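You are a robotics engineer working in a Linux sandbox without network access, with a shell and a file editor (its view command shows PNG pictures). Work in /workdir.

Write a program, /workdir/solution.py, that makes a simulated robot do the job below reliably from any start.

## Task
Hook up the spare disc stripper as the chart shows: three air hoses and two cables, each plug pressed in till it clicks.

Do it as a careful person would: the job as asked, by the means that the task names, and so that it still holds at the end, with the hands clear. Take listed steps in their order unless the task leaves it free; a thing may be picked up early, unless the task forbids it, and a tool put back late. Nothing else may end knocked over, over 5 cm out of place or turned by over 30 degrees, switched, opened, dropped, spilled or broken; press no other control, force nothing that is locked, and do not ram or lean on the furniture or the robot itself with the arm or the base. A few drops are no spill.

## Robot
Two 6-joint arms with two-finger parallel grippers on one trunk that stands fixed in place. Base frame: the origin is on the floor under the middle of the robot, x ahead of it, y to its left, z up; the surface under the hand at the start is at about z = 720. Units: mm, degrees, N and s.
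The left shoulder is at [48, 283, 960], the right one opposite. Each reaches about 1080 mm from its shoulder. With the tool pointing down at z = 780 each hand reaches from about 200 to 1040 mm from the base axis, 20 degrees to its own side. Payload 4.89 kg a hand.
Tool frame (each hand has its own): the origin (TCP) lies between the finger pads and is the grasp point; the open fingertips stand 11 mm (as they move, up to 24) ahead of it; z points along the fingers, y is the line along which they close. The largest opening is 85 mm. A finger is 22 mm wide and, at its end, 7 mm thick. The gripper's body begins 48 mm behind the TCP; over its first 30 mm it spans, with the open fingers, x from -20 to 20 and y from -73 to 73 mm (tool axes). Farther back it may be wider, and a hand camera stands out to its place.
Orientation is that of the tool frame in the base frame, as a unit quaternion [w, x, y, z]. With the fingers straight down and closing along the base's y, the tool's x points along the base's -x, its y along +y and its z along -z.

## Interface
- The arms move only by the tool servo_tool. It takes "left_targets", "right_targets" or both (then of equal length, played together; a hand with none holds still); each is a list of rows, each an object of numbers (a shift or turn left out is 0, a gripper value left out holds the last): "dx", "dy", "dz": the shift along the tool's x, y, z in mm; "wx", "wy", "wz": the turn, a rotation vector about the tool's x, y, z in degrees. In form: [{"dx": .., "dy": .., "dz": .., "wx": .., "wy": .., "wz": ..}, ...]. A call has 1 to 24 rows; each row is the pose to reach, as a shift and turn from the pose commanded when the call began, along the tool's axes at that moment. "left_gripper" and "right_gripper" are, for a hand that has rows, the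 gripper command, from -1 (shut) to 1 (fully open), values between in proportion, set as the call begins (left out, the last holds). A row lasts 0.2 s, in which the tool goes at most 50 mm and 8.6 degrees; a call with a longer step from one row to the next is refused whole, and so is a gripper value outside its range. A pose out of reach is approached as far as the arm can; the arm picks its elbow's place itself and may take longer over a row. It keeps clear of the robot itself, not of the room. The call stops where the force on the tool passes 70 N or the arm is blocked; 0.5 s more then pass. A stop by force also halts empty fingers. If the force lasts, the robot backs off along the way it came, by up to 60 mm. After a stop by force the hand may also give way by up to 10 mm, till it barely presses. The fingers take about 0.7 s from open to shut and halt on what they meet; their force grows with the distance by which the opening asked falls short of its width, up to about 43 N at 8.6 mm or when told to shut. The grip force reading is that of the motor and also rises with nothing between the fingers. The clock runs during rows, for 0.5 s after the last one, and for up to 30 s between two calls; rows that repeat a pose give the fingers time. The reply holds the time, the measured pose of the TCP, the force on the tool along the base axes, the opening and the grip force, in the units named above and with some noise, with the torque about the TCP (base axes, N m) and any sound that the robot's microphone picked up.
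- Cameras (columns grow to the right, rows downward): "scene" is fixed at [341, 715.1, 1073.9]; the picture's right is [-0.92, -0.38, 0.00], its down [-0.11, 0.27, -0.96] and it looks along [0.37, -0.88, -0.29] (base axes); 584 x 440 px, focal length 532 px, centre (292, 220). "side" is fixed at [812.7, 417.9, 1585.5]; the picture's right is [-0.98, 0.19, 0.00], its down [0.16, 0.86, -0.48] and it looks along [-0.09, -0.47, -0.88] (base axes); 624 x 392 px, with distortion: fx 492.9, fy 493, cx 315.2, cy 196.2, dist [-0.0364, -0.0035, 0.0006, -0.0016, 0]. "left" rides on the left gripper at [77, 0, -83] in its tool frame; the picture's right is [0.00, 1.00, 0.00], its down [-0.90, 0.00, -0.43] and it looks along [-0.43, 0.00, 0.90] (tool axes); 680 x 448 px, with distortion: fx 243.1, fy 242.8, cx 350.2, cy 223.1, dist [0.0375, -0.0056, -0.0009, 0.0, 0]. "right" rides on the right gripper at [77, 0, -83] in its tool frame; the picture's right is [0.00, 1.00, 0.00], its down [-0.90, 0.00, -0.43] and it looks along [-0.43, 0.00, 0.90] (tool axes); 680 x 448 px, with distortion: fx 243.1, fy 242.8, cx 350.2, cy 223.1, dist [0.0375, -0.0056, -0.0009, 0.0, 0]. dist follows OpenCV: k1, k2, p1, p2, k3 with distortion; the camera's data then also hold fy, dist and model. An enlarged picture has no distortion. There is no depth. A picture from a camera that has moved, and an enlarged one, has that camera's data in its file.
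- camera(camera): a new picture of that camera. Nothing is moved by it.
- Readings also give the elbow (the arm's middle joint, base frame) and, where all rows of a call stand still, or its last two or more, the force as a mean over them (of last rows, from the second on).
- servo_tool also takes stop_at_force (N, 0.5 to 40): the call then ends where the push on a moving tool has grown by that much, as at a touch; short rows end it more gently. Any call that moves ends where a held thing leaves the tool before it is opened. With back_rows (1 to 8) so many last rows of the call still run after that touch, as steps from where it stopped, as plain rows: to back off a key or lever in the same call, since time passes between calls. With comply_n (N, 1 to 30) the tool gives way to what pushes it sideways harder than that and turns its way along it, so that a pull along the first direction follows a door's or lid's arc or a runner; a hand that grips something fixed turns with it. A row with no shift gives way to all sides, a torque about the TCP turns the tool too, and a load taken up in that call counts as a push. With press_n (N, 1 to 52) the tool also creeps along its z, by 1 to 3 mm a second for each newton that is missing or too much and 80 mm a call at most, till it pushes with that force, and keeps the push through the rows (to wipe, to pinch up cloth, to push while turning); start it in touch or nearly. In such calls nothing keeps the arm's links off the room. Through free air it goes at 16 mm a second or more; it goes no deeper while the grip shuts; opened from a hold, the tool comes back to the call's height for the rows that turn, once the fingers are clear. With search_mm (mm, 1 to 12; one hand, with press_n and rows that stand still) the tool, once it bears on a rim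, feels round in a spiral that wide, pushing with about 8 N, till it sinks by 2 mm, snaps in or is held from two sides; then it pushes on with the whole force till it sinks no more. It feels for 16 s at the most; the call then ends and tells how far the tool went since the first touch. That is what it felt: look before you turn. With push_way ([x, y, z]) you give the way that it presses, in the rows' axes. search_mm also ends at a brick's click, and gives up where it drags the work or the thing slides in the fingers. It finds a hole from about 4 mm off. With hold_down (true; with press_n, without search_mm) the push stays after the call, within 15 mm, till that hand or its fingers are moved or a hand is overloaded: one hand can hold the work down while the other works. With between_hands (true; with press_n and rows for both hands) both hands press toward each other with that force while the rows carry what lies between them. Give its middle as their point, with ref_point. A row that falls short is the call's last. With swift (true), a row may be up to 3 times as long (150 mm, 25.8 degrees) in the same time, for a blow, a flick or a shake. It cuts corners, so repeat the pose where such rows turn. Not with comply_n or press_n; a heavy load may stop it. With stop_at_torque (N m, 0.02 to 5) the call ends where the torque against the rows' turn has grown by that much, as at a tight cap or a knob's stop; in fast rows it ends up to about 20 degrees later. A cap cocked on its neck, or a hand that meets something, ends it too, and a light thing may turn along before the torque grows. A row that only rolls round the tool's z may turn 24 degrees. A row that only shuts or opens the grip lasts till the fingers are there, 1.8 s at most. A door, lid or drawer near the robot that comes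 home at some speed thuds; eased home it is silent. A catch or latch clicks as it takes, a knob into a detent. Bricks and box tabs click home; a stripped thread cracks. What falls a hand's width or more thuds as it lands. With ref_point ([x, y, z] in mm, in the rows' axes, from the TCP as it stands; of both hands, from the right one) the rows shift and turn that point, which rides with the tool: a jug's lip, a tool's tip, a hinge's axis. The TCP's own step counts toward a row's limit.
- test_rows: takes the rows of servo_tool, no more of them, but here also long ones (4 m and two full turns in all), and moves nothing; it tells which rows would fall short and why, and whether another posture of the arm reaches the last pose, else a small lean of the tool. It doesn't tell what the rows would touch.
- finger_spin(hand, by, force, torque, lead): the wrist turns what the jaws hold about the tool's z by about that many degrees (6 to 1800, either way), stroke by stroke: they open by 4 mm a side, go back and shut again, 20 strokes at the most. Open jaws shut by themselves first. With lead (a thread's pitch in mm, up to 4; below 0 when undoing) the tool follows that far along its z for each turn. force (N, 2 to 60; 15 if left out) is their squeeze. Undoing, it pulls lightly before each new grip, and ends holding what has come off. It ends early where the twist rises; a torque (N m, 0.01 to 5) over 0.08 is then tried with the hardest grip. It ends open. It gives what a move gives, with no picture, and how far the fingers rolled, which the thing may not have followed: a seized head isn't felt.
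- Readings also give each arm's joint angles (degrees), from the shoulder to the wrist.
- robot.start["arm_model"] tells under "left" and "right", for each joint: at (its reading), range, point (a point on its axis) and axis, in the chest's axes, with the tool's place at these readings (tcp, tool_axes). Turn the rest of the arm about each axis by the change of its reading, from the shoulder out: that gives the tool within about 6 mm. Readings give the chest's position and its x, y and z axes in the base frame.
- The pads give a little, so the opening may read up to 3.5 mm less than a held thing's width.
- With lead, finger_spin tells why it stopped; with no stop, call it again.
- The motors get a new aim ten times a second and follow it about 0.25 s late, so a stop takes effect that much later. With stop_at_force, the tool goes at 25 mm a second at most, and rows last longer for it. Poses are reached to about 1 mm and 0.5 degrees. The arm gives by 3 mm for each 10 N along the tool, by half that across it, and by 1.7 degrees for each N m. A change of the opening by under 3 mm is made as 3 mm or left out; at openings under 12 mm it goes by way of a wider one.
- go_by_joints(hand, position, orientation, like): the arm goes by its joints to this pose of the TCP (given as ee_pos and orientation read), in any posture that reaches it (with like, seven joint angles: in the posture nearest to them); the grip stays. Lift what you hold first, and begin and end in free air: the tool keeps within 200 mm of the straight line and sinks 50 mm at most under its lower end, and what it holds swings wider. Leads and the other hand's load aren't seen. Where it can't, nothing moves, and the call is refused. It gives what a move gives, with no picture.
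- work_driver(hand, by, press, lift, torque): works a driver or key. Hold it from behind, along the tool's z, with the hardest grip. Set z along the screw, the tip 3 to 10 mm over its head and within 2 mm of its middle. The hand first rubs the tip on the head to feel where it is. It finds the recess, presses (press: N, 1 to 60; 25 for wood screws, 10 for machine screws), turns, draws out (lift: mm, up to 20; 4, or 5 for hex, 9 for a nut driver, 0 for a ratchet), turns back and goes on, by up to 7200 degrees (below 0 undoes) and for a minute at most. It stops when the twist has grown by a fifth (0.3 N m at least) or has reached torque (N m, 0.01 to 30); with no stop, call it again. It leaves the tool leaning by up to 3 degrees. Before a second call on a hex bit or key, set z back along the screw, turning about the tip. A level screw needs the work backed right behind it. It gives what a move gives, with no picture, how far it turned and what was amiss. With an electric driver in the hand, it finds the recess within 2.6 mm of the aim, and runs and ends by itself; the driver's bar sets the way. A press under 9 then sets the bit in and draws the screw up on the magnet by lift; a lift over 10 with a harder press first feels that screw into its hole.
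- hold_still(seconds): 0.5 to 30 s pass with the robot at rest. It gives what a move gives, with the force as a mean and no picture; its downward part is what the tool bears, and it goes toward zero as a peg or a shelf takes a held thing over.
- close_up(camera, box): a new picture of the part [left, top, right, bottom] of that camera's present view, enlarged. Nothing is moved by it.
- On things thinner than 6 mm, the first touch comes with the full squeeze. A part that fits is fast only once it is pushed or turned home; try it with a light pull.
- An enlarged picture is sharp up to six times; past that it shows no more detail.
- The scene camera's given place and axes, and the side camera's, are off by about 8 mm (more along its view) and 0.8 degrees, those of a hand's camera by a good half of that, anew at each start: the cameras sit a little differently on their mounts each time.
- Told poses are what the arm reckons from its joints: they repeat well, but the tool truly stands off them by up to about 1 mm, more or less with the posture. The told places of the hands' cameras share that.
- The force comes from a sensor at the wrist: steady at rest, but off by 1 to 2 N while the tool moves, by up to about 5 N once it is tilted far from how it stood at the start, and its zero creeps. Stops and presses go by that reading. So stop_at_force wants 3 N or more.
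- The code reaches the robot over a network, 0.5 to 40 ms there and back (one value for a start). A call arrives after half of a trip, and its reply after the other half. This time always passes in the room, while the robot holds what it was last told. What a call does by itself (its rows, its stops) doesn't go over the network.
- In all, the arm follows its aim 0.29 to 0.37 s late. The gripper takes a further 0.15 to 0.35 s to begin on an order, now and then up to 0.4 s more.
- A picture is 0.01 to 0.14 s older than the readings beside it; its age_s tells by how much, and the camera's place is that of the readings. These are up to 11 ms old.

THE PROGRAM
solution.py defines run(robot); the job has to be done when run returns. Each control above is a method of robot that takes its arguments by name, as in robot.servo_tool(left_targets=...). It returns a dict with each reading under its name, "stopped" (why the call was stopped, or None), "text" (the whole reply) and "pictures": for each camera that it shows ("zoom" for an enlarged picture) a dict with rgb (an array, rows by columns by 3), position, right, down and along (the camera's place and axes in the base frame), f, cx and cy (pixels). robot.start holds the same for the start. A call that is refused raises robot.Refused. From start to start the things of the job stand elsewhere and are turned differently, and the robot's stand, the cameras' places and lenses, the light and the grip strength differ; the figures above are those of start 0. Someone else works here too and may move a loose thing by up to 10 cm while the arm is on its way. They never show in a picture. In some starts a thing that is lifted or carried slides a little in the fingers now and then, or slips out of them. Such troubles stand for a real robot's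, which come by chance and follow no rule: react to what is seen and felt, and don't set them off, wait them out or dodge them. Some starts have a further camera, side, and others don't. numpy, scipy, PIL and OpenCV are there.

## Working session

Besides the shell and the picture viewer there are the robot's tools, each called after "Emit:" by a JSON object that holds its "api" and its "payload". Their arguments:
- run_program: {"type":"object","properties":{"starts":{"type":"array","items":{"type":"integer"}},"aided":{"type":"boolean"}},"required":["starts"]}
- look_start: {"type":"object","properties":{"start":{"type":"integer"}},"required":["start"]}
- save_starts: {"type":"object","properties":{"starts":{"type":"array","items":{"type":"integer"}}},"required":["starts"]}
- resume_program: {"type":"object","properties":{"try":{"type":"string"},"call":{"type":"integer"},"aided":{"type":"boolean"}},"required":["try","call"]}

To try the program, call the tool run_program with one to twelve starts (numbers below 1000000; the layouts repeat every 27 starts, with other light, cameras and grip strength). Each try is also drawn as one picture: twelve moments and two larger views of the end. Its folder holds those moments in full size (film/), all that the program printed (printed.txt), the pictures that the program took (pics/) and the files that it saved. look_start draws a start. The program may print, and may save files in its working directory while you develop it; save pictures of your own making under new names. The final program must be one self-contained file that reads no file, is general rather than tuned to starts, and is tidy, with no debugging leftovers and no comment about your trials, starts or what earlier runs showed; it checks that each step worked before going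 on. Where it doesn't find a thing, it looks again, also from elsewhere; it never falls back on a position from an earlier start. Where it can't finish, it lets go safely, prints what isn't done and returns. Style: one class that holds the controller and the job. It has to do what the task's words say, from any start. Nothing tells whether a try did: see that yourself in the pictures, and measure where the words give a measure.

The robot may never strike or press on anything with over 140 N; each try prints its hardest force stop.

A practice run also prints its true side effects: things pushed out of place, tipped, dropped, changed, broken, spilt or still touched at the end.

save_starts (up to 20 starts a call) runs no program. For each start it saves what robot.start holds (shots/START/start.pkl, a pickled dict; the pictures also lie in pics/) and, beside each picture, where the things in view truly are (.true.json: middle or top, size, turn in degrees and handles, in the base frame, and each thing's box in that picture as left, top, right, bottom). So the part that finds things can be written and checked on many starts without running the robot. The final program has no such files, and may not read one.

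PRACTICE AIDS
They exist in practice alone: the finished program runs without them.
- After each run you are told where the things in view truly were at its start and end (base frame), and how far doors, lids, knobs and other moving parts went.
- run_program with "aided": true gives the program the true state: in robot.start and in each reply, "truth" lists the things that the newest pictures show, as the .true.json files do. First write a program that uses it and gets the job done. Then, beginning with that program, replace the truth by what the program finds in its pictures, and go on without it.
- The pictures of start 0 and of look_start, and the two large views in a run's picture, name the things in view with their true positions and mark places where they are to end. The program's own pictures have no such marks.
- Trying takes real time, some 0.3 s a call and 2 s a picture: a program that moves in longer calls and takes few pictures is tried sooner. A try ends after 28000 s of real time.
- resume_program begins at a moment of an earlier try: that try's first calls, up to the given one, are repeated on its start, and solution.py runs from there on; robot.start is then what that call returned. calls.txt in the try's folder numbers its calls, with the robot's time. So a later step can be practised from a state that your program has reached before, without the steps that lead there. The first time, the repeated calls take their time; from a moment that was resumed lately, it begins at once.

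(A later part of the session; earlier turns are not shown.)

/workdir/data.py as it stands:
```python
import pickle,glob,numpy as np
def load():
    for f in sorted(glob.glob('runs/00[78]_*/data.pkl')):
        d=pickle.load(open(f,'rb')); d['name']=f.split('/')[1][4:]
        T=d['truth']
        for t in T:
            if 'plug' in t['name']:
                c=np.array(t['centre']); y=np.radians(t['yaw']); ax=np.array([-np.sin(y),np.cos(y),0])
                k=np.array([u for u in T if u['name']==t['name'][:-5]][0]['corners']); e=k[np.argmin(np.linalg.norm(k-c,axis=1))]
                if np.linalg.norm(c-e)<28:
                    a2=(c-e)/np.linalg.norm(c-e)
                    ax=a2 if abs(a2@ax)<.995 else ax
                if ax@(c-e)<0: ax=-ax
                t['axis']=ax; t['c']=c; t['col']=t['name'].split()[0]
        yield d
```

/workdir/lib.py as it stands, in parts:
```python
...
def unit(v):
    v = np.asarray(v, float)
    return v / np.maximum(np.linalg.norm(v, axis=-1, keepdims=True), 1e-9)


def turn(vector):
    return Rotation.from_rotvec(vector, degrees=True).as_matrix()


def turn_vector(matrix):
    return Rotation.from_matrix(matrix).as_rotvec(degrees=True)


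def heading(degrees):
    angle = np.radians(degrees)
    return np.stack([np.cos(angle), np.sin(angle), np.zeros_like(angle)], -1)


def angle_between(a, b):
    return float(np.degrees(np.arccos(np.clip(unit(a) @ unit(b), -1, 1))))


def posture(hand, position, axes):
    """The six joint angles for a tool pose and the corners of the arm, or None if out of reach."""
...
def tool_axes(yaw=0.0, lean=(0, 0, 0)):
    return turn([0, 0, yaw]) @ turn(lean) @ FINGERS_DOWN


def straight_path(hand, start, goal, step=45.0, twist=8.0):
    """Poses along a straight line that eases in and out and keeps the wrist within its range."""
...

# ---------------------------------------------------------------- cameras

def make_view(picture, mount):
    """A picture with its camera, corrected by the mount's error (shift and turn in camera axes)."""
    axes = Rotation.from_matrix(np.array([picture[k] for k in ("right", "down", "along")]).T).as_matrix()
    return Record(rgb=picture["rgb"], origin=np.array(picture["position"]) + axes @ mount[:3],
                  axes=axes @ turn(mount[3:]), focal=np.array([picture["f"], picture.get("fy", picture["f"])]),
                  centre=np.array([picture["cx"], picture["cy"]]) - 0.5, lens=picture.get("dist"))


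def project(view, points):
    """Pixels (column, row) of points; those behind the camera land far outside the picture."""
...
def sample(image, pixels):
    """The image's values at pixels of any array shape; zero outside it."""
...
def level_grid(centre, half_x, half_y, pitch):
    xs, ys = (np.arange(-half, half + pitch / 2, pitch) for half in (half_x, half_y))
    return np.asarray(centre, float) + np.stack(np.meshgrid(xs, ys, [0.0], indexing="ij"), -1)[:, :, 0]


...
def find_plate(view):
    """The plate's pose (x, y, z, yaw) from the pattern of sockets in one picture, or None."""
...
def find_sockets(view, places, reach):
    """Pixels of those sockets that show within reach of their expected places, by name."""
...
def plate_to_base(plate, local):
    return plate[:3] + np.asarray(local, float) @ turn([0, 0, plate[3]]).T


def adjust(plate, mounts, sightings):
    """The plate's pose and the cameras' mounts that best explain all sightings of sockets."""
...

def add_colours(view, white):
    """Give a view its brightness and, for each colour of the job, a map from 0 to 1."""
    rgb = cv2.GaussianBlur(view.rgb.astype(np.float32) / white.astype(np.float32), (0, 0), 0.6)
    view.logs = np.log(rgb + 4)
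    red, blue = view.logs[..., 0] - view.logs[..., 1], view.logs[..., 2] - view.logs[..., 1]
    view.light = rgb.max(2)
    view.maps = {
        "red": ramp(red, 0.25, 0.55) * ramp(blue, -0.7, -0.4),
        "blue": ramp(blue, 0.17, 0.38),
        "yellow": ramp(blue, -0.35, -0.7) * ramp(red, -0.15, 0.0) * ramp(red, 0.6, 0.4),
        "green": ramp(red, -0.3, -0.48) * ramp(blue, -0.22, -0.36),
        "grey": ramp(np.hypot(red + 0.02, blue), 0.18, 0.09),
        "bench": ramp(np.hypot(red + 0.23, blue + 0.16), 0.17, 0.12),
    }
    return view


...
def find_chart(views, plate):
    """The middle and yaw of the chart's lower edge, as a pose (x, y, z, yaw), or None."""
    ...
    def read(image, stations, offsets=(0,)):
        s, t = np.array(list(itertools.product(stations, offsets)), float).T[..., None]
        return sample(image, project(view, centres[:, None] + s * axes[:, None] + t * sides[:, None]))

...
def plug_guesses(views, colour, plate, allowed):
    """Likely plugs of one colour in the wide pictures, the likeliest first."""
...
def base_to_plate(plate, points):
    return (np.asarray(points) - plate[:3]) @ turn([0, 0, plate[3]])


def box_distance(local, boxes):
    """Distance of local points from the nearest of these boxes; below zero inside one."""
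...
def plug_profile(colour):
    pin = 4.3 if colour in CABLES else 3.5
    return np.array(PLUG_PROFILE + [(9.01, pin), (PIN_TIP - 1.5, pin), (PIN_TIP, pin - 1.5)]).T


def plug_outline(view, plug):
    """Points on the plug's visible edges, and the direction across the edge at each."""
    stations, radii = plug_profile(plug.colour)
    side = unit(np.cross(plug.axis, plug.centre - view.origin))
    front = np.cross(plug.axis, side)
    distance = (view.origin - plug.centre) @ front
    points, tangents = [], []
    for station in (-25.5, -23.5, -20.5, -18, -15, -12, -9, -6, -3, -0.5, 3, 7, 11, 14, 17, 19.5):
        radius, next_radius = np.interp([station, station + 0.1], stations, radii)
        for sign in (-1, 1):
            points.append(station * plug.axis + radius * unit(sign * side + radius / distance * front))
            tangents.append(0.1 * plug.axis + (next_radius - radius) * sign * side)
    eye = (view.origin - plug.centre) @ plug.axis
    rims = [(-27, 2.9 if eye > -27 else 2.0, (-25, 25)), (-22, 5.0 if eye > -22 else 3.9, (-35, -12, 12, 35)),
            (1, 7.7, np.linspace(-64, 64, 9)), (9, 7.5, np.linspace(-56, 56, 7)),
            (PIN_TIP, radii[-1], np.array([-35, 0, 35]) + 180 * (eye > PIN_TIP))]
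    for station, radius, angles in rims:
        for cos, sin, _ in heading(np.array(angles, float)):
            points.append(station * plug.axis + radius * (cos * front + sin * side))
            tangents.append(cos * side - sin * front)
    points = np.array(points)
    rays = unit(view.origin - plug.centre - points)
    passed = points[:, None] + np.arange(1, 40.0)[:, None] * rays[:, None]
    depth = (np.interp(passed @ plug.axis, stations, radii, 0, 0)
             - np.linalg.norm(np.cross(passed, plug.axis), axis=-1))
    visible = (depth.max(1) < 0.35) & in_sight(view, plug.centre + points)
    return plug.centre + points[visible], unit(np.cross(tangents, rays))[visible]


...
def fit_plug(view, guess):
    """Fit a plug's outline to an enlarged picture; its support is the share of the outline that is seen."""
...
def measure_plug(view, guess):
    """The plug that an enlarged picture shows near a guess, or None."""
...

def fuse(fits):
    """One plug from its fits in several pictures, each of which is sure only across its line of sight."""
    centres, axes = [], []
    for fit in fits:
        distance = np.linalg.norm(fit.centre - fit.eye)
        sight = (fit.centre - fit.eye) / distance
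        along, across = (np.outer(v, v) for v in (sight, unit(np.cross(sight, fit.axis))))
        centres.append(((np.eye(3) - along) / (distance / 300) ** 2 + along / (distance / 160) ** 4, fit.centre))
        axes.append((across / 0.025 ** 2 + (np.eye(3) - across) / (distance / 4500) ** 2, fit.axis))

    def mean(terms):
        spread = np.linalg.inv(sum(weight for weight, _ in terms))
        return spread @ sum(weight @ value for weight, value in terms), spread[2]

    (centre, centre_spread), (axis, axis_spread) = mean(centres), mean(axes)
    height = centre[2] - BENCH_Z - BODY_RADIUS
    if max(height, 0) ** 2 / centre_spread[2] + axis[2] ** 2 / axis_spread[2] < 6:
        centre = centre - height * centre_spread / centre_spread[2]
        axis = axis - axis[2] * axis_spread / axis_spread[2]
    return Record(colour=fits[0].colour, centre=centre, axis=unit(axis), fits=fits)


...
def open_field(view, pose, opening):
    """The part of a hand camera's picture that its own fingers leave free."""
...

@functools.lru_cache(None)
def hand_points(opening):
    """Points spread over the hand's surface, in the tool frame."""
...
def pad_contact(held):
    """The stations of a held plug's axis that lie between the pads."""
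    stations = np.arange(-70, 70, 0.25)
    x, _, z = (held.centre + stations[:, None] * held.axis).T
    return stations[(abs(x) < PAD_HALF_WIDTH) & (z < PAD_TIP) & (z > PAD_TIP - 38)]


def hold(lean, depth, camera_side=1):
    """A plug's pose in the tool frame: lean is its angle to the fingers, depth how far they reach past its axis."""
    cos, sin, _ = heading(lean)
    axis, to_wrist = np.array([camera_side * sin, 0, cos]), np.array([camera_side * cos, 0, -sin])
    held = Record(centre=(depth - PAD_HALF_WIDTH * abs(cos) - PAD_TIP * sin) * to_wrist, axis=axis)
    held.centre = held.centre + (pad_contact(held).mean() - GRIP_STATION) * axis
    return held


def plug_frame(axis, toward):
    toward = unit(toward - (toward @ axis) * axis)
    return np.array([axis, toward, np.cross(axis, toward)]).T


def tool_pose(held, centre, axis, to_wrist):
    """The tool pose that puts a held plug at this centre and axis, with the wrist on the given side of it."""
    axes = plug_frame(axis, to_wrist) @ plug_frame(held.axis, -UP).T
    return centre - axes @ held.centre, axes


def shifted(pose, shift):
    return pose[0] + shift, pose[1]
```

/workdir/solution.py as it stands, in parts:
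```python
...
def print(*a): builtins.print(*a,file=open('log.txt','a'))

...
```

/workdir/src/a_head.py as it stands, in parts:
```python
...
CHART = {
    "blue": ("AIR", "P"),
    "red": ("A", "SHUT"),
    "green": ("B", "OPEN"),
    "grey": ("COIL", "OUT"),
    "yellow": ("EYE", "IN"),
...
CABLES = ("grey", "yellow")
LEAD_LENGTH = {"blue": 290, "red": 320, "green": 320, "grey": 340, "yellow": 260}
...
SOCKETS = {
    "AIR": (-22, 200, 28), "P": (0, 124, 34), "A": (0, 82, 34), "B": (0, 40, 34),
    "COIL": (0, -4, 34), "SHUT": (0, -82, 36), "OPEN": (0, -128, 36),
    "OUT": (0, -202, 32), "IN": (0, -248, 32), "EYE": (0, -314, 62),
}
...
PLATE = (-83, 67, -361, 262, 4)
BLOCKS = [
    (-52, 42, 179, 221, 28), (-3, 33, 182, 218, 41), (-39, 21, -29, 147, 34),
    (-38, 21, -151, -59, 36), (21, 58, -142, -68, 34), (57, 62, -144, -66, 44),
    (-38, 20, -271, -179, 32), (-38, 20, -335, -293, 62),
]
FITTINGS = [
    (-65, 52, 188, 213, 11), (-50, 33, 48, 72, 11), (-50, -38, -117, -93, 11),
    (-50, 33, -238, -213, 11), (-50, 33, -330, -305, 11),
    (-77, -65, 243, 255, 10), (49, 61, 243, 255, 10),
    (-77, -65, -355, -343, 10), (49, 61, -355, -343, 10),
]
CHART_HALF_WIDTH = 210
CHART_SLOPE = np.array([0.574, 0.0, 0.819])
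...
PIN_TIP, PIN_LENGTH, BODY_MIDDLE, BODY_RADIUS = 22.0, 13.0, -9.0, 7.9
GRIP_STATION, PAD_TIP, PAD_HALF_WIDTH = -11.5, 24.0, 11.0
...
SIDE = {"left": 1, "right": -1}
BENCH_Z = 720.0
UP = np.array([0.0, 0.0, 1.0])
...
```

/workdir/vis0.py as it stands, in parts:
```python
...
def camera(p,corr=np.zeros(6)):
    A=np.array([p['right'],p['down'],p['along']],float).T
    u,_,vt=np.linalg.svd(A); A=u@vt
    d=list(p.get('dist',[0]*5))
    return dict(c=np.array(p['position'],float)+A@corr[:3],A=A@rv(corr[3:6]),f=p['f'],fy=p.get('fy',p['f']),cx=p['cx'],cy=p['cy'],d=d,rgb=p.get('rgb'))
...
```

View /workdir/tmp/m.png

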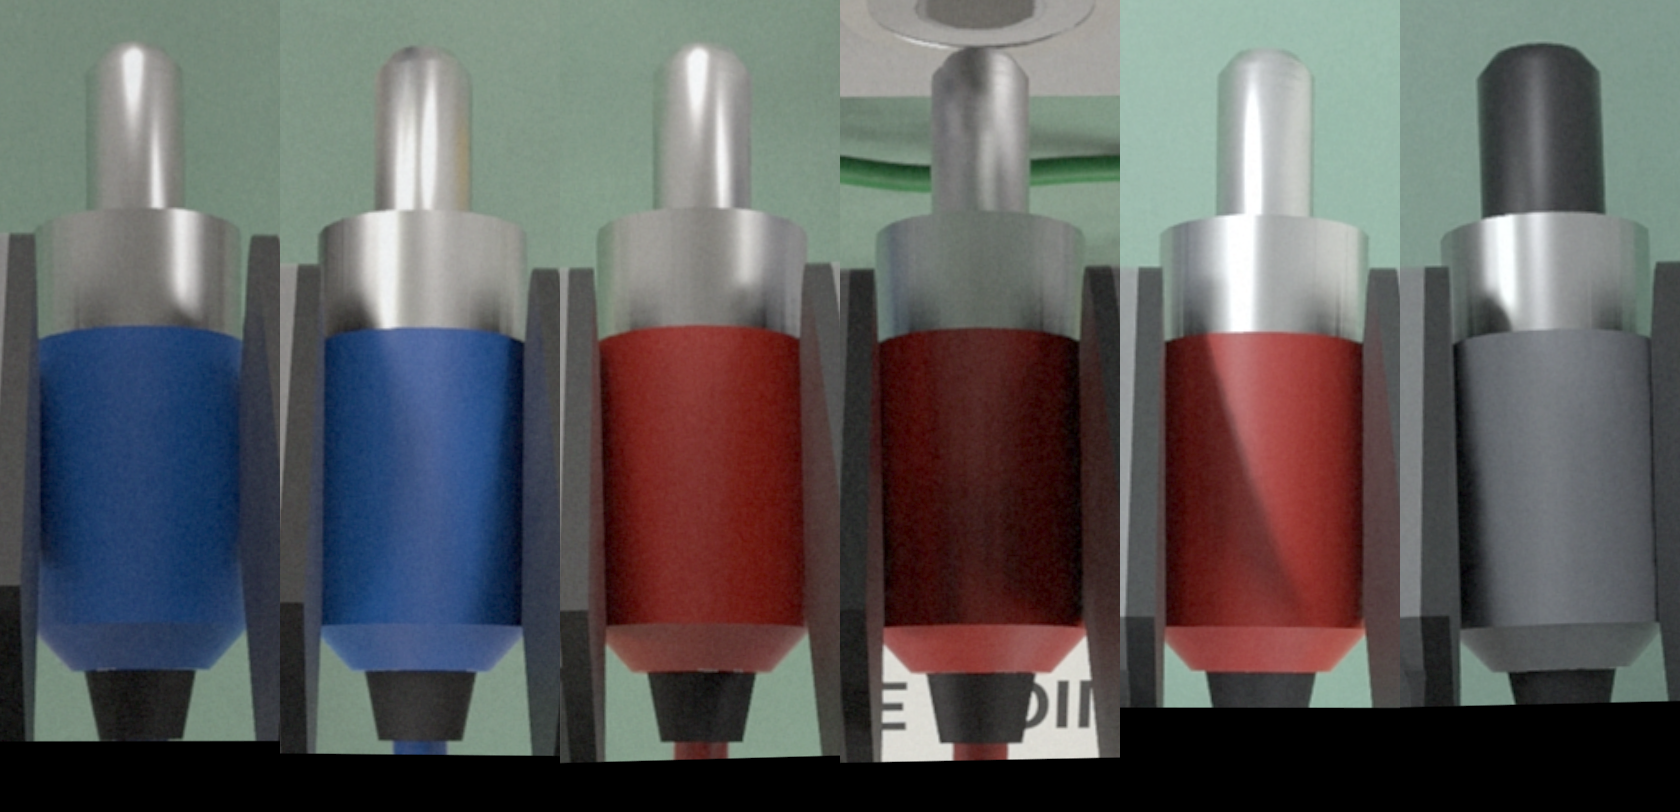

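```bash
cd /workdir && python3 - <<'E'
s=open('src/c_plug.py').read()
s=s.replace('''    rims = [(-27, 2.9 if eye > -27 else 2.0, (-25, 25)), (-22, 5.0 if eye > -22 else 3.9, (-35, -12, 12, 35)),
            (1, 7.7, np.linspace(-64, 64, 9)), (9, 7.5, np.linspace(-56, 56, 7)),''','''    rims = [(-27, 2.9 if eye > -27 else 2.0, (-25, 25)), (-22, 5.0 if eye > -22 else 3.9, (-35, -12, 12, 35)),
            (-18.9, 7.8, (-55, -20, 20, 55)), (1, 7.7, np.linspace(-60, 60, 9)), (9, 7.5, np.linspace(-56, 56, 7)),''')
s=s.replace('pin = 4.3 if colour in CABLES else 3.5','pin = 4.33 if colour in CABLES else 3.45')
s=s.replace('''def fuse(fits):''','''def measure_held(view, pose, colour, held):
    """A held plug's pose in the tool frame, which may have changed from the given one, or None."""
    position, axes = pose
    pivot = position + axes @ (held.centre + GRIP_STATION * held.axis)
    fits = []
    for swing, slide in itertools.product((0, -8, 8, -18, 18, -32, 32), (0, -5, 5)):
        axis = axes @ turn([0, swing, 0]) @ held.axis
        fits.append(fit_plug(view, Record(colour=colour, centre=pivot + (slide - GRIP_STATION) * axis, axis=axis)))
    scores = np.array([fit.support - 0.02 * np.linalg.norm(np.cross(fit.centre - pivot, fit.axis))
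                       - abs(fit.axis @ axes[:, 1]) for fit in fits])
    if scores.max() < 0.42:
        return None
    weights = np.maximum(scores - scores.max() + 0.08, 0)
    centre, axis = np.average([(fit.centre - position, fit.axis) for fit in fits], 0, weights) @ axes
    return Record(centre=centre, axis=unit(axis * [1, 0.5, 1]), support=scores.max())


def fuse(fits):''')
open('src/c_plug.py','w').write(s)
E
cat > src/d_job.py <<'E'
# ---------------------------------------------------------------- the robot and its job

class Hookup:
    """The controller of the two arms and the job that they do."""

    def __init__(self, robot):
        self.robot = robot
        self.reply = robot.start
        self.mounts = {hand: np.zeros(6) for hand in HANDS}
        self.white = {}
        self.plate = self.chart = None
        self.views = []
        self.seated = set()
        self.failures = []

    # ------------------------------------------------------------ moving

    def pose(self, hand):
        w, x, y, z = self.reply[hand + "_orientation"]
        return np.array(self.reply[hand + "_ee_pos"], float), Rotation.from_quat([x, y, z, w]).as_matrix()

    def opening(self, hand):
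        return self.reply[hand + "_opening"]

    def follow(self, paths, **options):
        """Lead each hand through its list of poses; false if something stopped it."""
        count = max(map(len, paths.values()))
        for first in range(0, count, 24):
            rows = {}
            for hand, path in paths.items():
                position, axes = self.pose(hand)
                poses = [path[min(i, len(path) - 1)] for i in range(first, min(count, first + 24))]
                steps = [np.r_[(p - position) @ axes, turn_vector(axes.T @ a)].tolist() for p, a in poses]
                rows[hand + "_targets"] = [dict(zip(("dx", "dy", "dz", "wx", "wy", "wz"), s)) for s in steps]
            self.reply = self.robot.servo_tool(**rows, **options)
            if self.reply["stopped"]:
                return False
        return True

    def move(self, hand, *goals, step=45.0, **options):
        return self.follow({hand: route(hand, [self.pose(hand), *goals], step)}, **options)

    def move_both(self, goals):
        return self.follow({hand: route(hand, [self.pose(hand), goal]) + [goal] for hand, goal in goals.items()})

    def grip(self, hand, opening):
        self.reply = self.robot.servo_tool(**{hand + "_targets": [{"dz": 0}] * 3, hand + "_gripper": opening / 42.5 - 1})

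    def park(self, hand):
        goal = np.array([480.0, SIDE[hand] * 540, 1020]), tool_axes()
        if np.linalg.norm(goal[0] - self.pose(hand)[0]) > 20:
            self.move(hand, goal)

    def let_go(self, hand, way):
        """Open the fingers, draw them clear along the given way and bring the hand up on its own side."""
        self.grip(hand, 27)
        clear = shifted(self.pose(hand), 45 * way)
        self.move(hand, clear, step=15)
        self.move(hand, overhead(clear), self.lookout(hand, 70))

    # ------------------------------------------------------------ looking

    def lookout(self, hand, x, y=170, z=230, yaw=0, lean=0):
        return (plate_to_base(self.plate, [x, SIDE[hand] * y - 50, z]),
                tool_axes(self.plate[3] + SIDE[hand] * yaw, (0, lean, 0)))

    def picture(self, hand):
        return self.robot.camera(camera=hand)["pictures"][hand]

    def view(self, hand, picture):
        view = add_colours(make_view(picture, self.mounts[hand]), self.white[hand])
        view.open = open_field(view, self.pose(hand), self.opening(hand) - 2)
        return view

    def close_up(self, hand, point, radius):
        """An enlarged view of what lies within the radius of a point, or None if it is out of sight."""
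        wide = make_view(self.robot.start["pictures"][hand], self.mounts[hand])
        position, axes = self.pose(hand)
        start_position, start_axes = self.start_poses[hand]
        at_start = start_position + start_axes @ ((point - position) @ axes)
        size = np.array(wide.rgb.shape[1::-1])
        pixel = project(wide, at_start)
        if np.any(abs(pixel - size / 2) > size / 2 - 10):
            return None
        reach = radius * wide.focal[0] / ((at_start - wide.origin) @ wide.axes[:, 2])
        half = size * np.clip(reach / size[1], 1 / 12, 1 / 2)
        middle = np.clip(pixel, half, size - half)
        box = np.rint(np.r_[middle - half, middle + half]).astype(int).tolist()
        return self.view(hand, self.robot.close_up(camera=hand, box=box)["pictures"]["zoom"])

    def socket(self, name):
        return plate_to_base(self.plate, SOCKETS[name])

    def calibrate(self):
        """Find the plate, and from its sockets how the cameras sit on the hands; false if that fails."""
        self.start_poses = {hand: self.pose(hand) for hand in HANDS}
        for x, y, z in ((677, 170, 950), (620, 260, 1000), (760, 200, 1000)):
            self.move_both({hand: (np.array([x, SIDE[hand] * y, z], float), tool_axes()) for hand in HANDS})
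            pictures = {hand: self.picture(hand) for hand in HANDS}
            for hand in HANDS:
                if self.plate is None:
                    self.plate = find_plate(make_view(pictures[hand], self.mounts[hand]))
            if self.plate is not None:
                break
        else:
            return False
        first_pictures, sightings, error = pictures, [], np.inf
        for place in (None, (40, 170, 140, 0, 15), (0, 200, 160, -75), (0, 210, 160, 75), (-10, 170, 150, 0, -45)):
            if place:
                self.move_both({hand: self.lookout(hand, *place) for hand in HANDS})
                pictures = {hand: self.picture(hand) for hand in HANDS}
            for hand, picture in pictures.items():
                found = find_sockets(make_view(picture, self.mounts[hand]), {n: self.socket(n) for n in SOCKETS}, 19)
                if found:
                    sightings.append((hand, picture, found))
                    self.plate, self.mounts, error = adjust(self.plate, self.mounts, sightings)
        for hand, picture in first_pictures.items():
            self.white[hand] = white_of(make_view(picture, self.mounts[hand]), self.plate)
        return error < 1.5

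    def survey(self, x, y):
        """Take a wide picture with each hand from a lookout."""
        goals = {hand: self.lookout(hand, x, y) for hand in HANDS}
        self.follow({hand: route(hand, [self.pose(hand), goal]) + [goal] * 3 for hand, goal in goals.items()},
                    left_gripper=1, right_gripper=1)
        return [self.view(hand, self.picture(hand)) for hand in HANDS]

    def find_plugs(self, colour, count):
        """Up to so many loose plugs of a colour, each confirmed in enlarged pictures."""
        plugs, self.views = [], []
        lookouts = [BACK_LOOKOUT, FRONT_LOOKOUT][::-1 if colour == "blue" else 1] + [(70, 330)]
        for lookout in lookouts:
            views = self.survey(*lookout)
            self.views += views
            tried = [self.socket(name) + 12 * UP for name in self.seated]
            budget = len(tried) + count + 4
            for guess in plug_guesses(views, colour, self.plate, lambda points: self.clearance(points) > 3):
                if len(plugs) == count or len(tried) == budget or guess.likeness < 0.4:
                    break
                if not near(guess.centre, tried, 15) and not near(guess.centre, [p.centre for p in plugs], 15):
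                    tried.append(guess.centre)
                    plug = self.confirm(guess)
                    known = [p.centre for p in plugs] + [self.socket(name) + 9 * UP for name in self.seated]
                    if plug and not near(plug.centre, known, 13):
                        plugs.append(plug)
            if len(plugs) == count or (plugs and lookout == lookouts[1]):
                break
        return plugs

    def confirm(self, guess):
        """The plug that enlarged pictures from both hands show at a guess, or None."""
        fits = []
        for hand in sorted(HANDS, key=lambda hand: abs(self.pose(hand)[0][1] - guess.centre[1])):
            view = self.close_up(hand, guess.centre, 40)
            fit = view and measure_plug(view, fits[0] if fits else guess)
            if fit and (not fits or angle_between(fit.axis, fits[0].axis) < 20):
                fits.append(fit)
            elif not fits and guess.likeness < 0.6:
                break
        return fuse(fits) if fits else None

    def look_in_hand(self, hand, colour, held):
        """How the plug now sits between the fingers, or None if it is not seen there."""
        if not 13 < self.opening(hand) < 17.5:
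            return None
        position, axes = self.pose(hand)
        view = self.close_up(hand, position + axes @ (held.centre - 3 * held.axis), 31)
        return view and measure_held(view, (position, axes), colour, held)

    # ------------------------------------------------------------ room to move

    def clearance(self, points):
        """The distance of points from the bench, the stripper, its seated plugs and the chart."""
        plugs = [(x - 8, x + 8, y - 8, y + 8, top + 36) for x, y, top in map(SOCKETS.get, self.seated)]
        gaps = box_distance(base_to_plate(self.plate, points), [PLATE] + BLOCKS + FITTINGS + plugs)
        if self.chart is not None:
            local = base_to_plate(self.chart, points)
            before = local @ np.cross(CHART_SLOPE, [0, 1, 0])
            gaps = np.minimum(gaps, np.maximum(before, abs(local[..., 1]) - CHART_HALF_WIDTH - 8) - 4)
        return np.minimum(gaps, points[..., 2] - BENCH_Z)

    def has_room(self, hand, poses, opening):
        """Whether the arm reaches these poses with the hand clear of everything solid."""
        arms = [posture(hand, *pose) for pose in poses]
        if not all(arms):
            return False
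        corners = np.concatenate([arm.corners for arm in arms])
        if (SIDE[hand] * np.r_[corners, [p for p, _ in poses]][:, 1]).min() < -300:
            return False
        return self.clearance(corners).min() > 60 and all(
            self.clearance(position + hand_points(opening) @ axes.T).min() > 1.1 for position, axes in poses)

    def clutter(self, points):
        """For points near the bench: 0 where a wide picture shows it or the plate bare, up to 1 where none does."""
        on_plate = box_distance(base_to_plate(self.plate, points) * [1, 1, 0], [PLATE])
        bare = 0
        for view in self.views:
            pixels = project(view, points)
            match = (sample(view.maps["grey"], pixels) * (on_plate < 3)
                     + sample(view.maps["bench"], pixels) * (on_plate > -3))
            bare = np.maximum(bare, np.minimum(match, 1) * sample(view.open, pixels))
        return 1 - bare

    # ------------------------------------------------------------ planning

    def grasps(self, plug, styles):
        """The ways to take a plug, the best first, from styles of (cost, lean, roll, depth, camera side)."""
        top = plug_frame(plug.axis, UP if abs(plug.axis[2]) < 0.95 else -heading(self.plate[3]))[:, 1]
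        across = np.cross(plug.axis, top)
        grasps = []
        for opening in (28, 22):
            spots = np.array([plug.centre + (GRIP_STATION + s) * plug.axis + side * t * across - 4 * top
                              for s in (-6, 0, 6) for t in np.linspace(13, opening / 2 + 8, 3) for side in (-1, 1)])
            crowding = 60 * self.clutter(spots).mean() + (28 - opening) / 2
            for cost, lean, roll, depth, camera_side in styles:
                held, to_wrist = hold(lean, depth, camera_side), turn(roll * plug.axis) @ top
                pose = tool_pose(held, plug.centre, plug.axis, to_wrist)
                grasps += [Record(plug=plug, hand=hand, held=held, to_wrist=to_wrist, pose=pose, opening=opening,
                                  cost=cost + crowding - SIDE[hand] * plug.centre[1] / 100)
                           for hand in HANDS if posture(hand, *pose)]
        for grasp in sorted(grasps, key=lambda grasp: grasp.cost):
            way_in = [shifted(grasp.pose, gap * grasp.to_wrist) for gap in (0, 10, 25, 45)]
            if self.has_room(grasp.hand, way_in + [overhead(way_in[-1])], grasp.opening):
                yield grasp

    def seating_pose(self, hand, held, name):
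        """The tool pose with the held plug home in a socket, or None."""
        for yaw in (0, -15, 15, -30, 30):
            pose = tool_pose(held, self.socket(name) + (PIN_TIP - PIN_LENGTH) * UP, -UP,
                             -heading(self.plate[3] + SIDE[hand] * yaw))
            if self.has_room(hand, [shifted(pose, gap * UP) for gap in (4, 70)], 27):
                return pose
        return None

    def drag_cost(self, plug, name):
        """How badly a loose plug would come to lie once its lead's other end is in the socket."""
        offset = (plug.centre - self.socket(name)) * [1, 1, 0]
        distance, slack = np.linalg.norm(offset), LEAD_LENGTH[plug.colour] - 70
        x = base_to_plate(self.plate, self.socket(name) + offset * min(1, slack / distance))[0]
        return 0.1 * max(distance - slack, 0) + 0.2 * max(150 - distance, 0) + 0.6 * max(100 - abs(x), 0)

    def setbacks(self, plug):
        return sum(np.linalg.norm(plug.centre - place) < 15 for place in self.failures)

    def plan_plugging(self, plugs, names):
        """The best grasp from which a plug goes straight into one of the sockets, or None."""
        plans = []
        for plug, name in itertools.product(plugs, names):
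            if self.setbacks(plug) < 2:
                for grasp in itertools.islice(self.grasps(plug, PLUGGING_STYLES), 12):
                    if self.seating_pose(grasp.hand, grasp.held, name):
                        grasp.socket = name
                        grasp.cost += 40 * self.setbacks(plug) + np.linalg.norm(plug.centre - self.socket(name)) / 50
                        grasp.cost += sum(self.drag_cost(other, name) for other in plugs if other is not plug)
                        plans.append(grasp)
                        break
        return min(plans, key=lambda grasp: grasp.cost, default=None)

    def resting_pose(self, hand, held, plug):
        """The tool pose that lays a held plug down near where it was, but clear and easy to take; or None."""
        places = plate_to_base(self.plate, level_grid([40, -50, BODY_RADIUS], 190, 480, 10)).reshape(-1, 3)
        moves = np.linalg.norm((places - plug.centre)[:, :2], axis=1)
        good = (moves > 25) & (moves < 320) & (box_distance(base_to_plate(self.plate, places), [PLATE[:4] + (99,)]) > 25)
        for name in self.seated.intersection(CHART[plug.colour]):
            span = np.linalg.norm(places - self.socket(name), axis=1)
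            good &= (span > 110) & (span < LEAD_LENGTH[plug.colour] - 60)
        places = places[good]
        patch = level_grid([-8, 0, -5], 32, 28, 4).reshape(-1, 3)
        costs, angles = [], np.arange(-120, 121, 15.0)
        for angle in angles:
            crowding = self.clutter(places[:, None] + patch @ turn([0, 0, angle]).T).mean(1)
            trail = (places - 120 * heading(angle)) - (plug.centre - 120 * plug.axis)
            costs.append(1500 * crowding + 0.4 * moves[good] + 0.5 * np.linalg.norm(trail[:, :2], axis=1)
                         + 1.5 * np.maximum(-trail @ plug.axis, 0) + angle_between(heading(angle), plug.axis))
        for index in np.argsort(costs, axis=None)[:2500]:
            axis, centre = heading(angles[index // len(places)]), places[index % len(places)]
            margins = [tool_pose(hold(45, 6.5), centre + [15, 0, 0], turn([0, 0, a]) @ axis, UP) for a in (-8, 8)]
            if any(self.has_room(other, margins, 28) for other in HANDS):
                pose = tool_pose(held, centre + 0.5 * UP, axis, UP)
                if self.has_room(hand, [shifted(pose, gap * UP) for gap in (4, 60)], 27):
                    return pose
        return None

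    def plan_shifting(self, plugs):
        """The best grasp with which to lay a plug somewhere better, or None."""
        plans = []
        for plug in plugs:
            if self.setbacks(plug) < 4:
                for grasp in itertools.islice(self.grasps(plug, SHIFTING_STYLES), 0, 12, 4):
                    rest = self.resting_pose(grasp.hand, grasp.held, plug)
                    if rest:
                        grasp.socket = None
                        grasp.cost += 40 * self.setbacks(plug) + np.linalg.norm(rest[0] - grasp.pose[0]) / 10
                        plans.append(grasp)
                        break
        return min(plans, key=lambda grasp: grasp.cost, default=None)

    # ------------------------------------------------------------ handling plugs

    def pick(self, grasp):
        """Take a plug, after a last look at it from close by; false if it is not in the fingers."""
        hand, plug = grasp.hand, grasp.plug
        self.park(HANDS[hand == "left"])
        above = shifted(grasp.pose, 45 * grasp.to_wrist)
        if not self.move(hand, overhead(above), above, **{hand + "_gripper": grasp.opening / 42.5 - 1}):
            return False
        view = self.close_up(hand, plug.centre, 38)
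        fit = view and measure_plug(view, plug)
        if not fit or np.linalg.norm(fit.centre - plug.centre) > 9 or angle_between(fit.axis, plug.axis) > 15:
            return False
        unmoved = np.linalg.norm(np.cross(fit.centre - plug.centre, unit(fit.centre - fit.eye))) < 2.5
        plug = fuse([fit] + plug.fits * int(unmoved))
        goal = tool_pose(grasp.held, plug.centre, plug.axis, grasp.to_wrist)
        self.move(hand, shifted(goal, 18 * grasp.to_wrist), step=15)
        self.move(hand, goal, step=4, stop_at_force=6)
        self.grip(hand, 0)
        return self.opening(hand) > 10 and self.move(hand, shifted(self.pose(hand), 45 * grasp.to_wrist), step=12)

    def lay_down(self, hand, held, plug):
        """Lay a held plug on a clear spot of the bench."""
        rest = self.resting_pose(hand, held, plug)
        if rest:
            start = self.pose(hand)
            line = np.linspace(start[0], rest[0] + 45 * UP, 20)
            height = BENCH_Z + (120 if box_distance(base_to_plate(self.plate, line), BLOCKS).min() < 45 else 60)
            raised = [shifted(pose, max(height - pose[0][2], 0) * UP) for pose in (start, rest)]
            if self.move(hand, *raised, shifted(rest, 12 * UP), step=18):
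                self.move(hand, rest, step=4, stop_at_force=5)

    def plug_in(self, hand, colour, held, name):
        """Bring a held plug over a socket and press it in; returns whether it clicked, and how it is held."""
        home = self.seating_pose(hand, held, name)
        if not home or not self.carry(hand, home):
            return False, held
        for _ in range(3):
            held = self.look_in_hand(hand, colour, held) or held
            home = self.opening(hand) > 13 and self.seating_pose(hand, held, name)
            if not home:
                break
            self.move(hand, shifted(home, (PIN_LENGTH + 6) * UP), step=10)
            if self.press(hand, home):
                return True, held
            self.move(hand, shifted(self.pose(hand), (home[0][2] + 32 - self.pose(hand)[0][2]) * UP), step=6)
        return False, held

    def carry(self, hand, home):
        """Carry a plug over the sockets and come in from the front, which sweeps loops out of the way."""
        start = self.pose(hand)
        ready = shifted(home, 32 * UP)
        before = shifted(ready, 10 * UP - 40 * heading(self.plate[3]))
        height = max(BENCH_Z + 150, before[0][2])
        raised = shifted(start, 0.3 * (home[0] - start[0]) * [1, 1, 0] + max(height - start[0][2], 0) * UP)
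        return self.move(hand, raised, shifted(before, (height - before[0][2]) * UP), before, ready, step=22)

    def press(self, hand, home):
        """Press the plug from just over its socket until it clicks."""
        def clicked():
            return "snap" in self.reply["text"].split("heard:")[-1] if "heard:" in self.reply["text"] else False

        def short():
            return self.pose(hand)[0][2] - home[0][2]

        self.move(hand, shifted(home, -2 * UP), step=2, stop_at_force=6)
        if short() > PIN_LENGTH - 3 and not clicked():
            self.reply = self.robot.servo_tool(**{hand + "_targets": [{"dz": 0}] * 3}, press_n=12, search_mm=5,
                                               push_way=(-UP @ self.pose(hand)[1]).tolist())
        for force in (26, 38):
            if clicked() or short() > PIN_LENGTH - 3:
                break
            position, axes = self.pose(hand)
            give = axes @ (ARM_GIVE * (-UP @ axes))
            self.move(hand, (position - short() * UP + (force + 6) * give, axes), step=1.5, stop_at_force=force)
        return clicked()

    def handle(self, grasp):
        """Pick a plug up and plug it in or, where that cannot be, lay it down."""
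        hand, colour = grasp.hand, grasp.plug.colour
        if not self.pick(grasp):
            self.failures.append(grasp.plug.centre)
            return self.let_go(hand, grasp.to_wrist)
        held = grasp.socket and self.look_in_hand(hand, colour, grasp.held)
        if held and len(pad_contact(held)) > 20:
            clicked, held = self.plug_in(hand, colour, held, grasp.socket)
            if clicked:
                self.seated.add(grasp.socket)
                return self.let_go(hand, -self.pose(hand)[1][:, 2])
        self.failures.append(grasp.plug.centre)
        if self.opening(hand) > 3:
            self.lay_down(hand, held or grasp.held, grasp.plug)
        return self.let_go(hand, UP)

    # ------------------------------------------------------------ the job

    def connect(self, colour):
        """Plug in both ends of one lead."""
        for _ in range(9):
            names = [name for name in CHART[colour] if name not in self.seated]
            if not names:
                return
            plugs = self.find_plugs(colour, len(names))
            grasp = self.plan_plugging(plugs, names) or self.plan_shifting(plugs)
            if not grasp:
                return
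            self.handle(grasp)

    def run(self):
        if not self.calibrate():
            print("Not done: the stripper's sockets were not found.")
            return
        self.chart = find_chart(self.survey(*BACK_LOOKOUT), self.plate)
        for _ in range(2):
            for colour in CHART:
                self.connect(colour)
        for hand in HANDS:
            self.park(hand)
        missing = [name for name in SOCKETS if name not in self.seated]
        print("Not done: no plug is home in " + ", ".join(missing) if missing else "All ten plugs are home.")


def run(robot):
    Hookup(robot).run()
E
python3 - <<'E'
h=open('/workdir/src/a_head.py').read()
h=h.replace('''
HANDS =''','''
# Ways to take a plug, as (cost, lean, roll about its axis, depth, camera side).
PLUGGING_STYLES = [(abs(lean - 45) / 2 + abs(roll) + 8 * (6.5 - depth), lean, roll, depth, 1)
                   for lean in (45, 53, 37) for roll in (0, -5, 5, -12, 12, -25, 25, -45, 45) for depth in (6.5, 5.5, 4.5)]
SHIFTING_STYLES = [(abs(lean - 90) / 6 + abs(roll) + 5 * (6.5 - depth), lean, roll, depth, side)
                   for lean in (90, 75, 105, 60, 120, 45, 135) for roll in (0, -6, 6, -12, 12, -25, 25)
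                   for depth in (6.5, 4.5, 2.5) for side in (1, -1)]
FRONT_LOOKOUT, BACK_LOOKOUT = (-20, 170), (170, 170)
ARM_GIVE = np.array([0.15, 0.15, 0.3])

HANDS =''')
open('/workdir/src/a_head.py','w').write(h)
g=open('/workdir/src/b_geom.py').read()
g=g.replace('''# ---------------------------------------------------------------- cameras''','''def route(hand, corners, step=45.0):
    return [pose for leg in zip(corners, corners[1:]) for pose in straight_path(hand, *leg, step)]


def overhead(pose):
    """The pose high over a low one; far out it is lower and drawn in, to stay within reach."""
    position, axes = pose
    far = np.clip((position[0] - 800) / 80, 0, 1)
    return np.array([position[0] - 25 * far, position[1], max(position[2], BENCH_Z + 200 - 50 * far)]), axes


# ---------------------------------------------------------------- cameras''')
open('/workdir/src/b_geom.py','w').write(g)
s=open('/workdir/src/c_plug.py').read()
s=s.replace('''def add_colours(''','''def white_of(view, plate):
    """A camera's colour cast, from the bare steel at the plate's front."""
    strip = plate_to_base(plate, level_grid([-68, -50, 4], 8, 250, 4))
    colours = sample(view.rgb, project(view, strip)).reshape(-1, 3).astype(float)
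    colours = colours[(colours.min(1) > 20) & (colours.max(1) < 240)]
    return np.median(colours / colours.mean(1, keepdims=True), 0) if len(colours) else np.ones(3)


def add_colours(''').replace('def hold(','@functools.lru_cache(None)\ndef hold(')
open('/workdir/src/c_plug.py','w').write(s)
E
cat > src/z_dev.py <<'E'


# ======================================================== development wrapper
import pickle, time, traceback
np.set_printoptions(suppress=True, precision=1, linewidth=220)
_L = None; _J = None; _PICS = []; _T = {}
def log(*a):
    print(f"[{_J.reply['t']:.0f} c{_J.robot.n}]", *a, file=_L, flush=True)
def _pl(p):
    if not p: return str(p)
    return f"{p.centre} h{np.degrees(np.arctan2(p.axis[1], p.axis[0])):.0f} e{np.degrees(np.arcsin(p.axis[2])):.0f}" + ''.join(f" {k[0]}{getattr(p, k):.2f}" for k in ('support', 'likeness') if hasattr(p, k))
def _hd(h):
    return str(h) if not h else f"{h.centre} lean {np.degrees(np.arctan2(h.axis[0], h.axis[2])):.1f} s{getattr(h, 'support', 0):.2f}"
def _truth(col):
    return [(t['centre'], t['yaw'], t.get('tilt')) for t in _T.get('last', []) if t['name'].startswith(col) and t['name'].endswith('plug')]
class _Robot:
    def __init__(self, r): self.r = r; self.start = r.start; self.Refused = r.Refused; self.n = 0
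    def __getattr__(self, k):
        def f(**a):
            out = getattr(self.r, k)(**a); self.n += 1
            if out.get('truth'): _T['last'] = out['truth']
            if k == 'servo_tool' and (out['stopped'] or 'heard' in out['text'] or 'press_n' in a or 'stop_at_force' in a):
                h = 'left' if 'left_targets' in a else 'right'
                log('    servo', h, {q: a[q] for q in ('stop_at_force', 'press_n') if q in a}, out[h + '_ee_pos'], out[h + '_wrist_force'], 'open', out[h + '_opening'], str(out['stopped'])[:90], [l for l in out['text'].split('\n') if 'heard' in l or 'search' in l])
            return out
        return f
def _wrap(owner, name, show):
    old = owner[name] if isinstance(owner, dict) else getattr(owner, name, None)
    if old is None: return
    def f(*a, **k):
        t = time.process_time(); out = old(*a, **k); s = show(out, *a)
        if s is not None: log(name, s, f"({time.process_time() - t:.1f}s)")
        return out
    if isinstance(owner, dict): owner[name] = f
    else: setattr(owner, name, f)
def _gr(g, *a):
    return str(g) if not g else f"{g.hand} {_pl(g.plug)} -> {g.socket} held {_hd(g.held)} wrist {g.to_wrist.round(2).tolist()} open {g.opening} cost {g.cost:.0f}"
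def _view(v, s, hand, p):
    q = {k: x for k, x in p.items() if k != 'rgb'}
    q.update(hand=hand, tool=s.pose(hand), opening=s.opening(hand), n=s.robot.n, truth=_T.get('last'), seated=set(s.seated)); _PICS.append(q)
def _state(s):
    pickle.dump({k: v for k, v in vars(s).items() if k not in ('robot', 'reply', 'views')}, open(f'state_{s.robot.n}.pkl', 'wb'))
_wrap(Hookup, 'view', _view)
_wrap(Hookup, 'calibrate', lambda o, s: f"{o} {s.plate} {s.mounts}")
_wrap(globals(), 'find_chart', lambda o, *a: str(o))
_wrap(globals(), 'measure_plug', lambda o, v, g: '      ' + _pl(o))
_wrap(Hookup, 'confirm', lambda o, s, g: f"  {_pl(g)} => {_pl(o)}")
_wrap(Hookup, 'find_plugs', lambda o, s, c, n: f"{c} {n} {[_pl(p) for p in o]} TRUE {_truth(c)}")
_wrap(Hookup, 'plan_plugging', _gr); _wrap(Hookup, 'plan_shifting', _gr); _wrap(Hookup, 'plan_tugging', _gr)
_wrap(Hookup, 'pick', lambda o, s, g: f"{o} open {s.opening(g.hand)}")
_wrap(Hookup, 'look_in_hand', lambda o, s, h, c, e: f"{_hd(o)} open {s.opening(h)} " + (f"base {s.pose(h)[0] + s.pose(h)[1] @ o.centre} tilt {angle_between(s.pose(h)[1] @ o.axis, -UP):.1f}" if o else '') + f" TRUE {_truth(c)}")
_wrap(Hookup, 'press', lambda o, s, h, home, *a: f"{o} off {s.pose(h)[0] - home[0]}")
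_wrap(Hookup, 'carry', lambda o, *a: None if o else 'FAILED')
_wrap(Hookup, 'lay_down', lambda o, s, h, *a: f"{s.pose(h)[0]}")
_wrap(Hookup, 'inspect', lambda o, s, *a: f"{o} {sorted(s.seated)}")
_wrap(Hookup, 'handle', lambda o, s, g: (_state(s), f"seated {len(s.seated)} real {time.time() - _T['t0']:.0f}")[1])
def run(robot):
    global _L, _J
    _L = open('log.txt', 'w'); _T['t0'] = time.time()
    _J = Hookup(_Robot(robot))
    try:
        _J.run()
    except Exception:
        log(traceback.format_exc()); print('CRASH', traceback.format_exc()[-300:])
    pickle.dump(dict(pics=_PICS, **{k: v for k, v in vars(_J).items() if k not in ('robot', 'reply', 'views')}), open('data.pkl', 'wb'))
    log('END', sorted(set(SOCKETS) - _J.seated), 'real', round(time.time() - _T['t0']))
E
cat > build.sh <<'E'
cd /workdir
cat src/a_head.py src/b_geom.py src/c_plug.py src/d_job.py > lib.py
if [ "$1" = final ]; then cp lib.py solution.py; else cat lib.py src/z_dev.py > solution.py; fi
python3 -c "import solution"
E
sh build.sh
cat > t7.py <<'E'
from lib import *
from lay import layout
from data import load
import time,pickle
np.set_printoptions(suppress=True,precision=0,linewidth=200)
for d in load():
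    s=int(d['name'][5:]); J=Hookup(Record(start=None)); J.plate=d['plate']
    W={h:white_of(make_view([p for p in d['pics'] if p['hand']==h][0],d['mounts'][h]),J.plate) for h in HANDS}
    def V(p):
        v=add_colours(make_view(p,d['mounts'][p['hand']]),W[p['hand']]); v.open=open_field(v,p['tool'],85); return v
    J.views=[V(p) for p in d['pics'] if p['tag'] in('front','back')]
    J.chart=find_chart(J.views[2:],J.plate); print(s,J.plate,J.chart)
    for col in CHART:
        P=[Record(colour=col,centre=t['c'],axis=t['axis']) for t in d['truth'] if t.get('col')==col]
        t=time.time(); g=J.plan_plugging(P,CHART[col]) or J.plan_shifting(P)
        if not g: print('  ',col,'NONE'); continue
        r='' 
        if not g.socket: p,R=J.resting_pose(g.hand,g.held,g.plug); r=(p+R@g.held.centre,np.degrees(np.arctan2(*(R@g.held.axis)[1::-1])).round())
        print('  ',col,g.hand,g.plug.centre,g.socket,'lean',round(np.degrees(np.arctan2(*g.held.axis[::2]))),'roll',round(angle_between(g.to_wrist,UP)),g.opening,round(g.cost),r,round(time.time()-t,1))
E
python3 t7.py
```

```text
1 [698. -50. 720.  -0.] [ 984. -188.  720.   -3.]
   blue right [ 569. -218.  728.] P lean 45 roll 0 28 9  0.1
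   red right [678. -31. 762.] SHUT lean 45 roll 0 28 2  0.1
   green left [788. 207. 728.] B lean 45 roll 0 28 3  0.2
   grey right [ 838. -398.  728.] OUT lean 45 roll 0 28 3  0.1
   yellow right [930.  30. 728.] IN lean 45 roll 0 28 13  0.1
13 [698.   0. 720.  -0.] [ 952. -114.  720.    1.]
   blue right [ 572. -129.  728.] P lean 45 roll 0 28 4  0.1
   red right [ 806. -166.  728.] A lean 45 roll 0 28 17  0.5
   green right [ 920. -263.  728.] OPEN lean 45 roll 0 28 5  0.1
   grey right [ 903. -217.  728.] COIL lean 53 roll 5 28 35  0.5
   yellow left [863. 197. 728.] IN lean 53 roll 0 28 18  0.2
16 [698.   0. 720.   0.] [956.  38. 720.  -1.]
   blue right [ 599. -284.  728.] AIR lean 45 roll 5 28 31  0.7
   red right [ 813. -328.  728.] SHUT lean 45 roll 0 28 2  0.1
   green left [817. 249. 728.] OPEN lean 45 roll 0 28 44  0.1
   grey right [ 863. -209.  728.] None lean 90 roll 0 28 4 (array([ 858., -270.,  729.]), np.float64(-90.0)) 5.7
   yellow right [908.  58. 728.] IN lean 45 roll 0 28 10  0.1
0 [698.  -1. 721.  -0.] [984. -43. 721.   1.]
   blue right [580. -87. 728.] P lean 45 roll 0 28 4  0.7
   red right [ 839. -260.  728.] SHUT lean 45 roll 0 28 2  0.1
   green right [968. -23. 728.] B lean 45 roll 0 28 5  0.1
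   grey right [ 800. -339.  728.] OUT lean 45 roll 0 28 4  0.1
   yellow right [ 909. -160.  728.] None lean 90 roll 0 28 5 (array([ 888., -221.,  729.]), np.float64(-75.0)) 5.0
12 [698.  99. 720.   0.] [1004.   65.  720.   -3.]
   blue right [596. -54. 728.] P lean 45 roll 0 22 13  0.1
   red left [609.  12. 733.] SHUT lean 53 roll 2 28 28  0.3
   green left [800. 319. 728.] B lean 45 roll 0 28 11  0.4
   grey right [ 956. -178.  728.] COIL lean 45 roll 5 22 22  0.1
   yellow left [949. 316. 728.] IN lean 53 roll 5 28 38  0.1
14 [698.  50. 720.  -0.] [976. -64. 720.   1.]
   blue right [ 591. -132.  728.] P lean 45 roll 0 28 10  0.2
   red left [780. 194. 728.] SHUT lean 45 roll 5 28 35  1.0
   green left [847. 202. 728.] OPEN lean 45 roll 0 28 6  0.2
   grey right [ 839. -238.  728.] COIL lean 45 roll 0 28 4  0.2
   yellow left [902. 259. 728.] IN lean 53 roll 5 28 37  0.1
19 [699.  49. 720.  -0.] [957.  87. 720.  -0.]
   blue right [ 588. -186.  728.] P lean 45 roll 0 28 6  0.1
   red right [ 794. -225.  728.] SHUT lean 45 roll 0 28 3  0.1
   green left [894. 247. 728.] B lean 45 roll 0 28 4  0.1
   grey right [ 843. -309.  728.] OUT lean 45 roll 0 28 2  0.1
   yellow right [930.  85. 728.] EYE lean 45 roll 5 22 34  0.1
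2 [698.  50. 720.  -0.] [1000.   15.  720.    3.]
   blue right [ 582. -157.  728.] P lean 45 roll 0 28 12  0.2
   red right [ 806. -252.  728.] SHUT lean 45 roll 0 28 18  0.6
   green left [821. 246. 728.] B lean 45 roll 0 28 2  0.2
   grey left [874. 249. 728.] COIL lean 45 roll 0 28 18  0.7
   yellow left [957. 239. 728.] None lean 105 roll 0 28 9 (array([919., 270., 729.]), np.float64(75.0)) 5.0
20 [698. -50. 720.  -0.] [1004.  -76.  720.    4.]
   blue right [ 561. -275.  728.] AIR lean 45 roll 0 28 12  0.2
   red right [ 813. -353.  728.] SHUT lean 45 roll 0 28 1  0.2
   green left [787. 219. 728.] B lean 45 roll 0 22 18  0.7
   grey right [ 960. -355.  728.] COIL lean 45 roll 0 28 5  0.2
   yellow right [880. 116. 728.] IN lean 45 roll 0 28 11  0.2
9 [698.  99. 721.  -0.] [1016.   33.  721.   -0.]
   blue right [ 581. -102.  728.] P lean 45 roll 0 28 19  1.0
   red left [799. -86. 728.] A lean 53 roll 5 28 44  0.9
   green left [869. 374. 728.] B lean 45 roll 0 28 10  0.2
   grey left [991. 209. 728.] OUT lean 53 roll 5 28 23  0.3
   yellow left [902. 288. 728.] IN lean 53 roll 0 28 23  0.2
```

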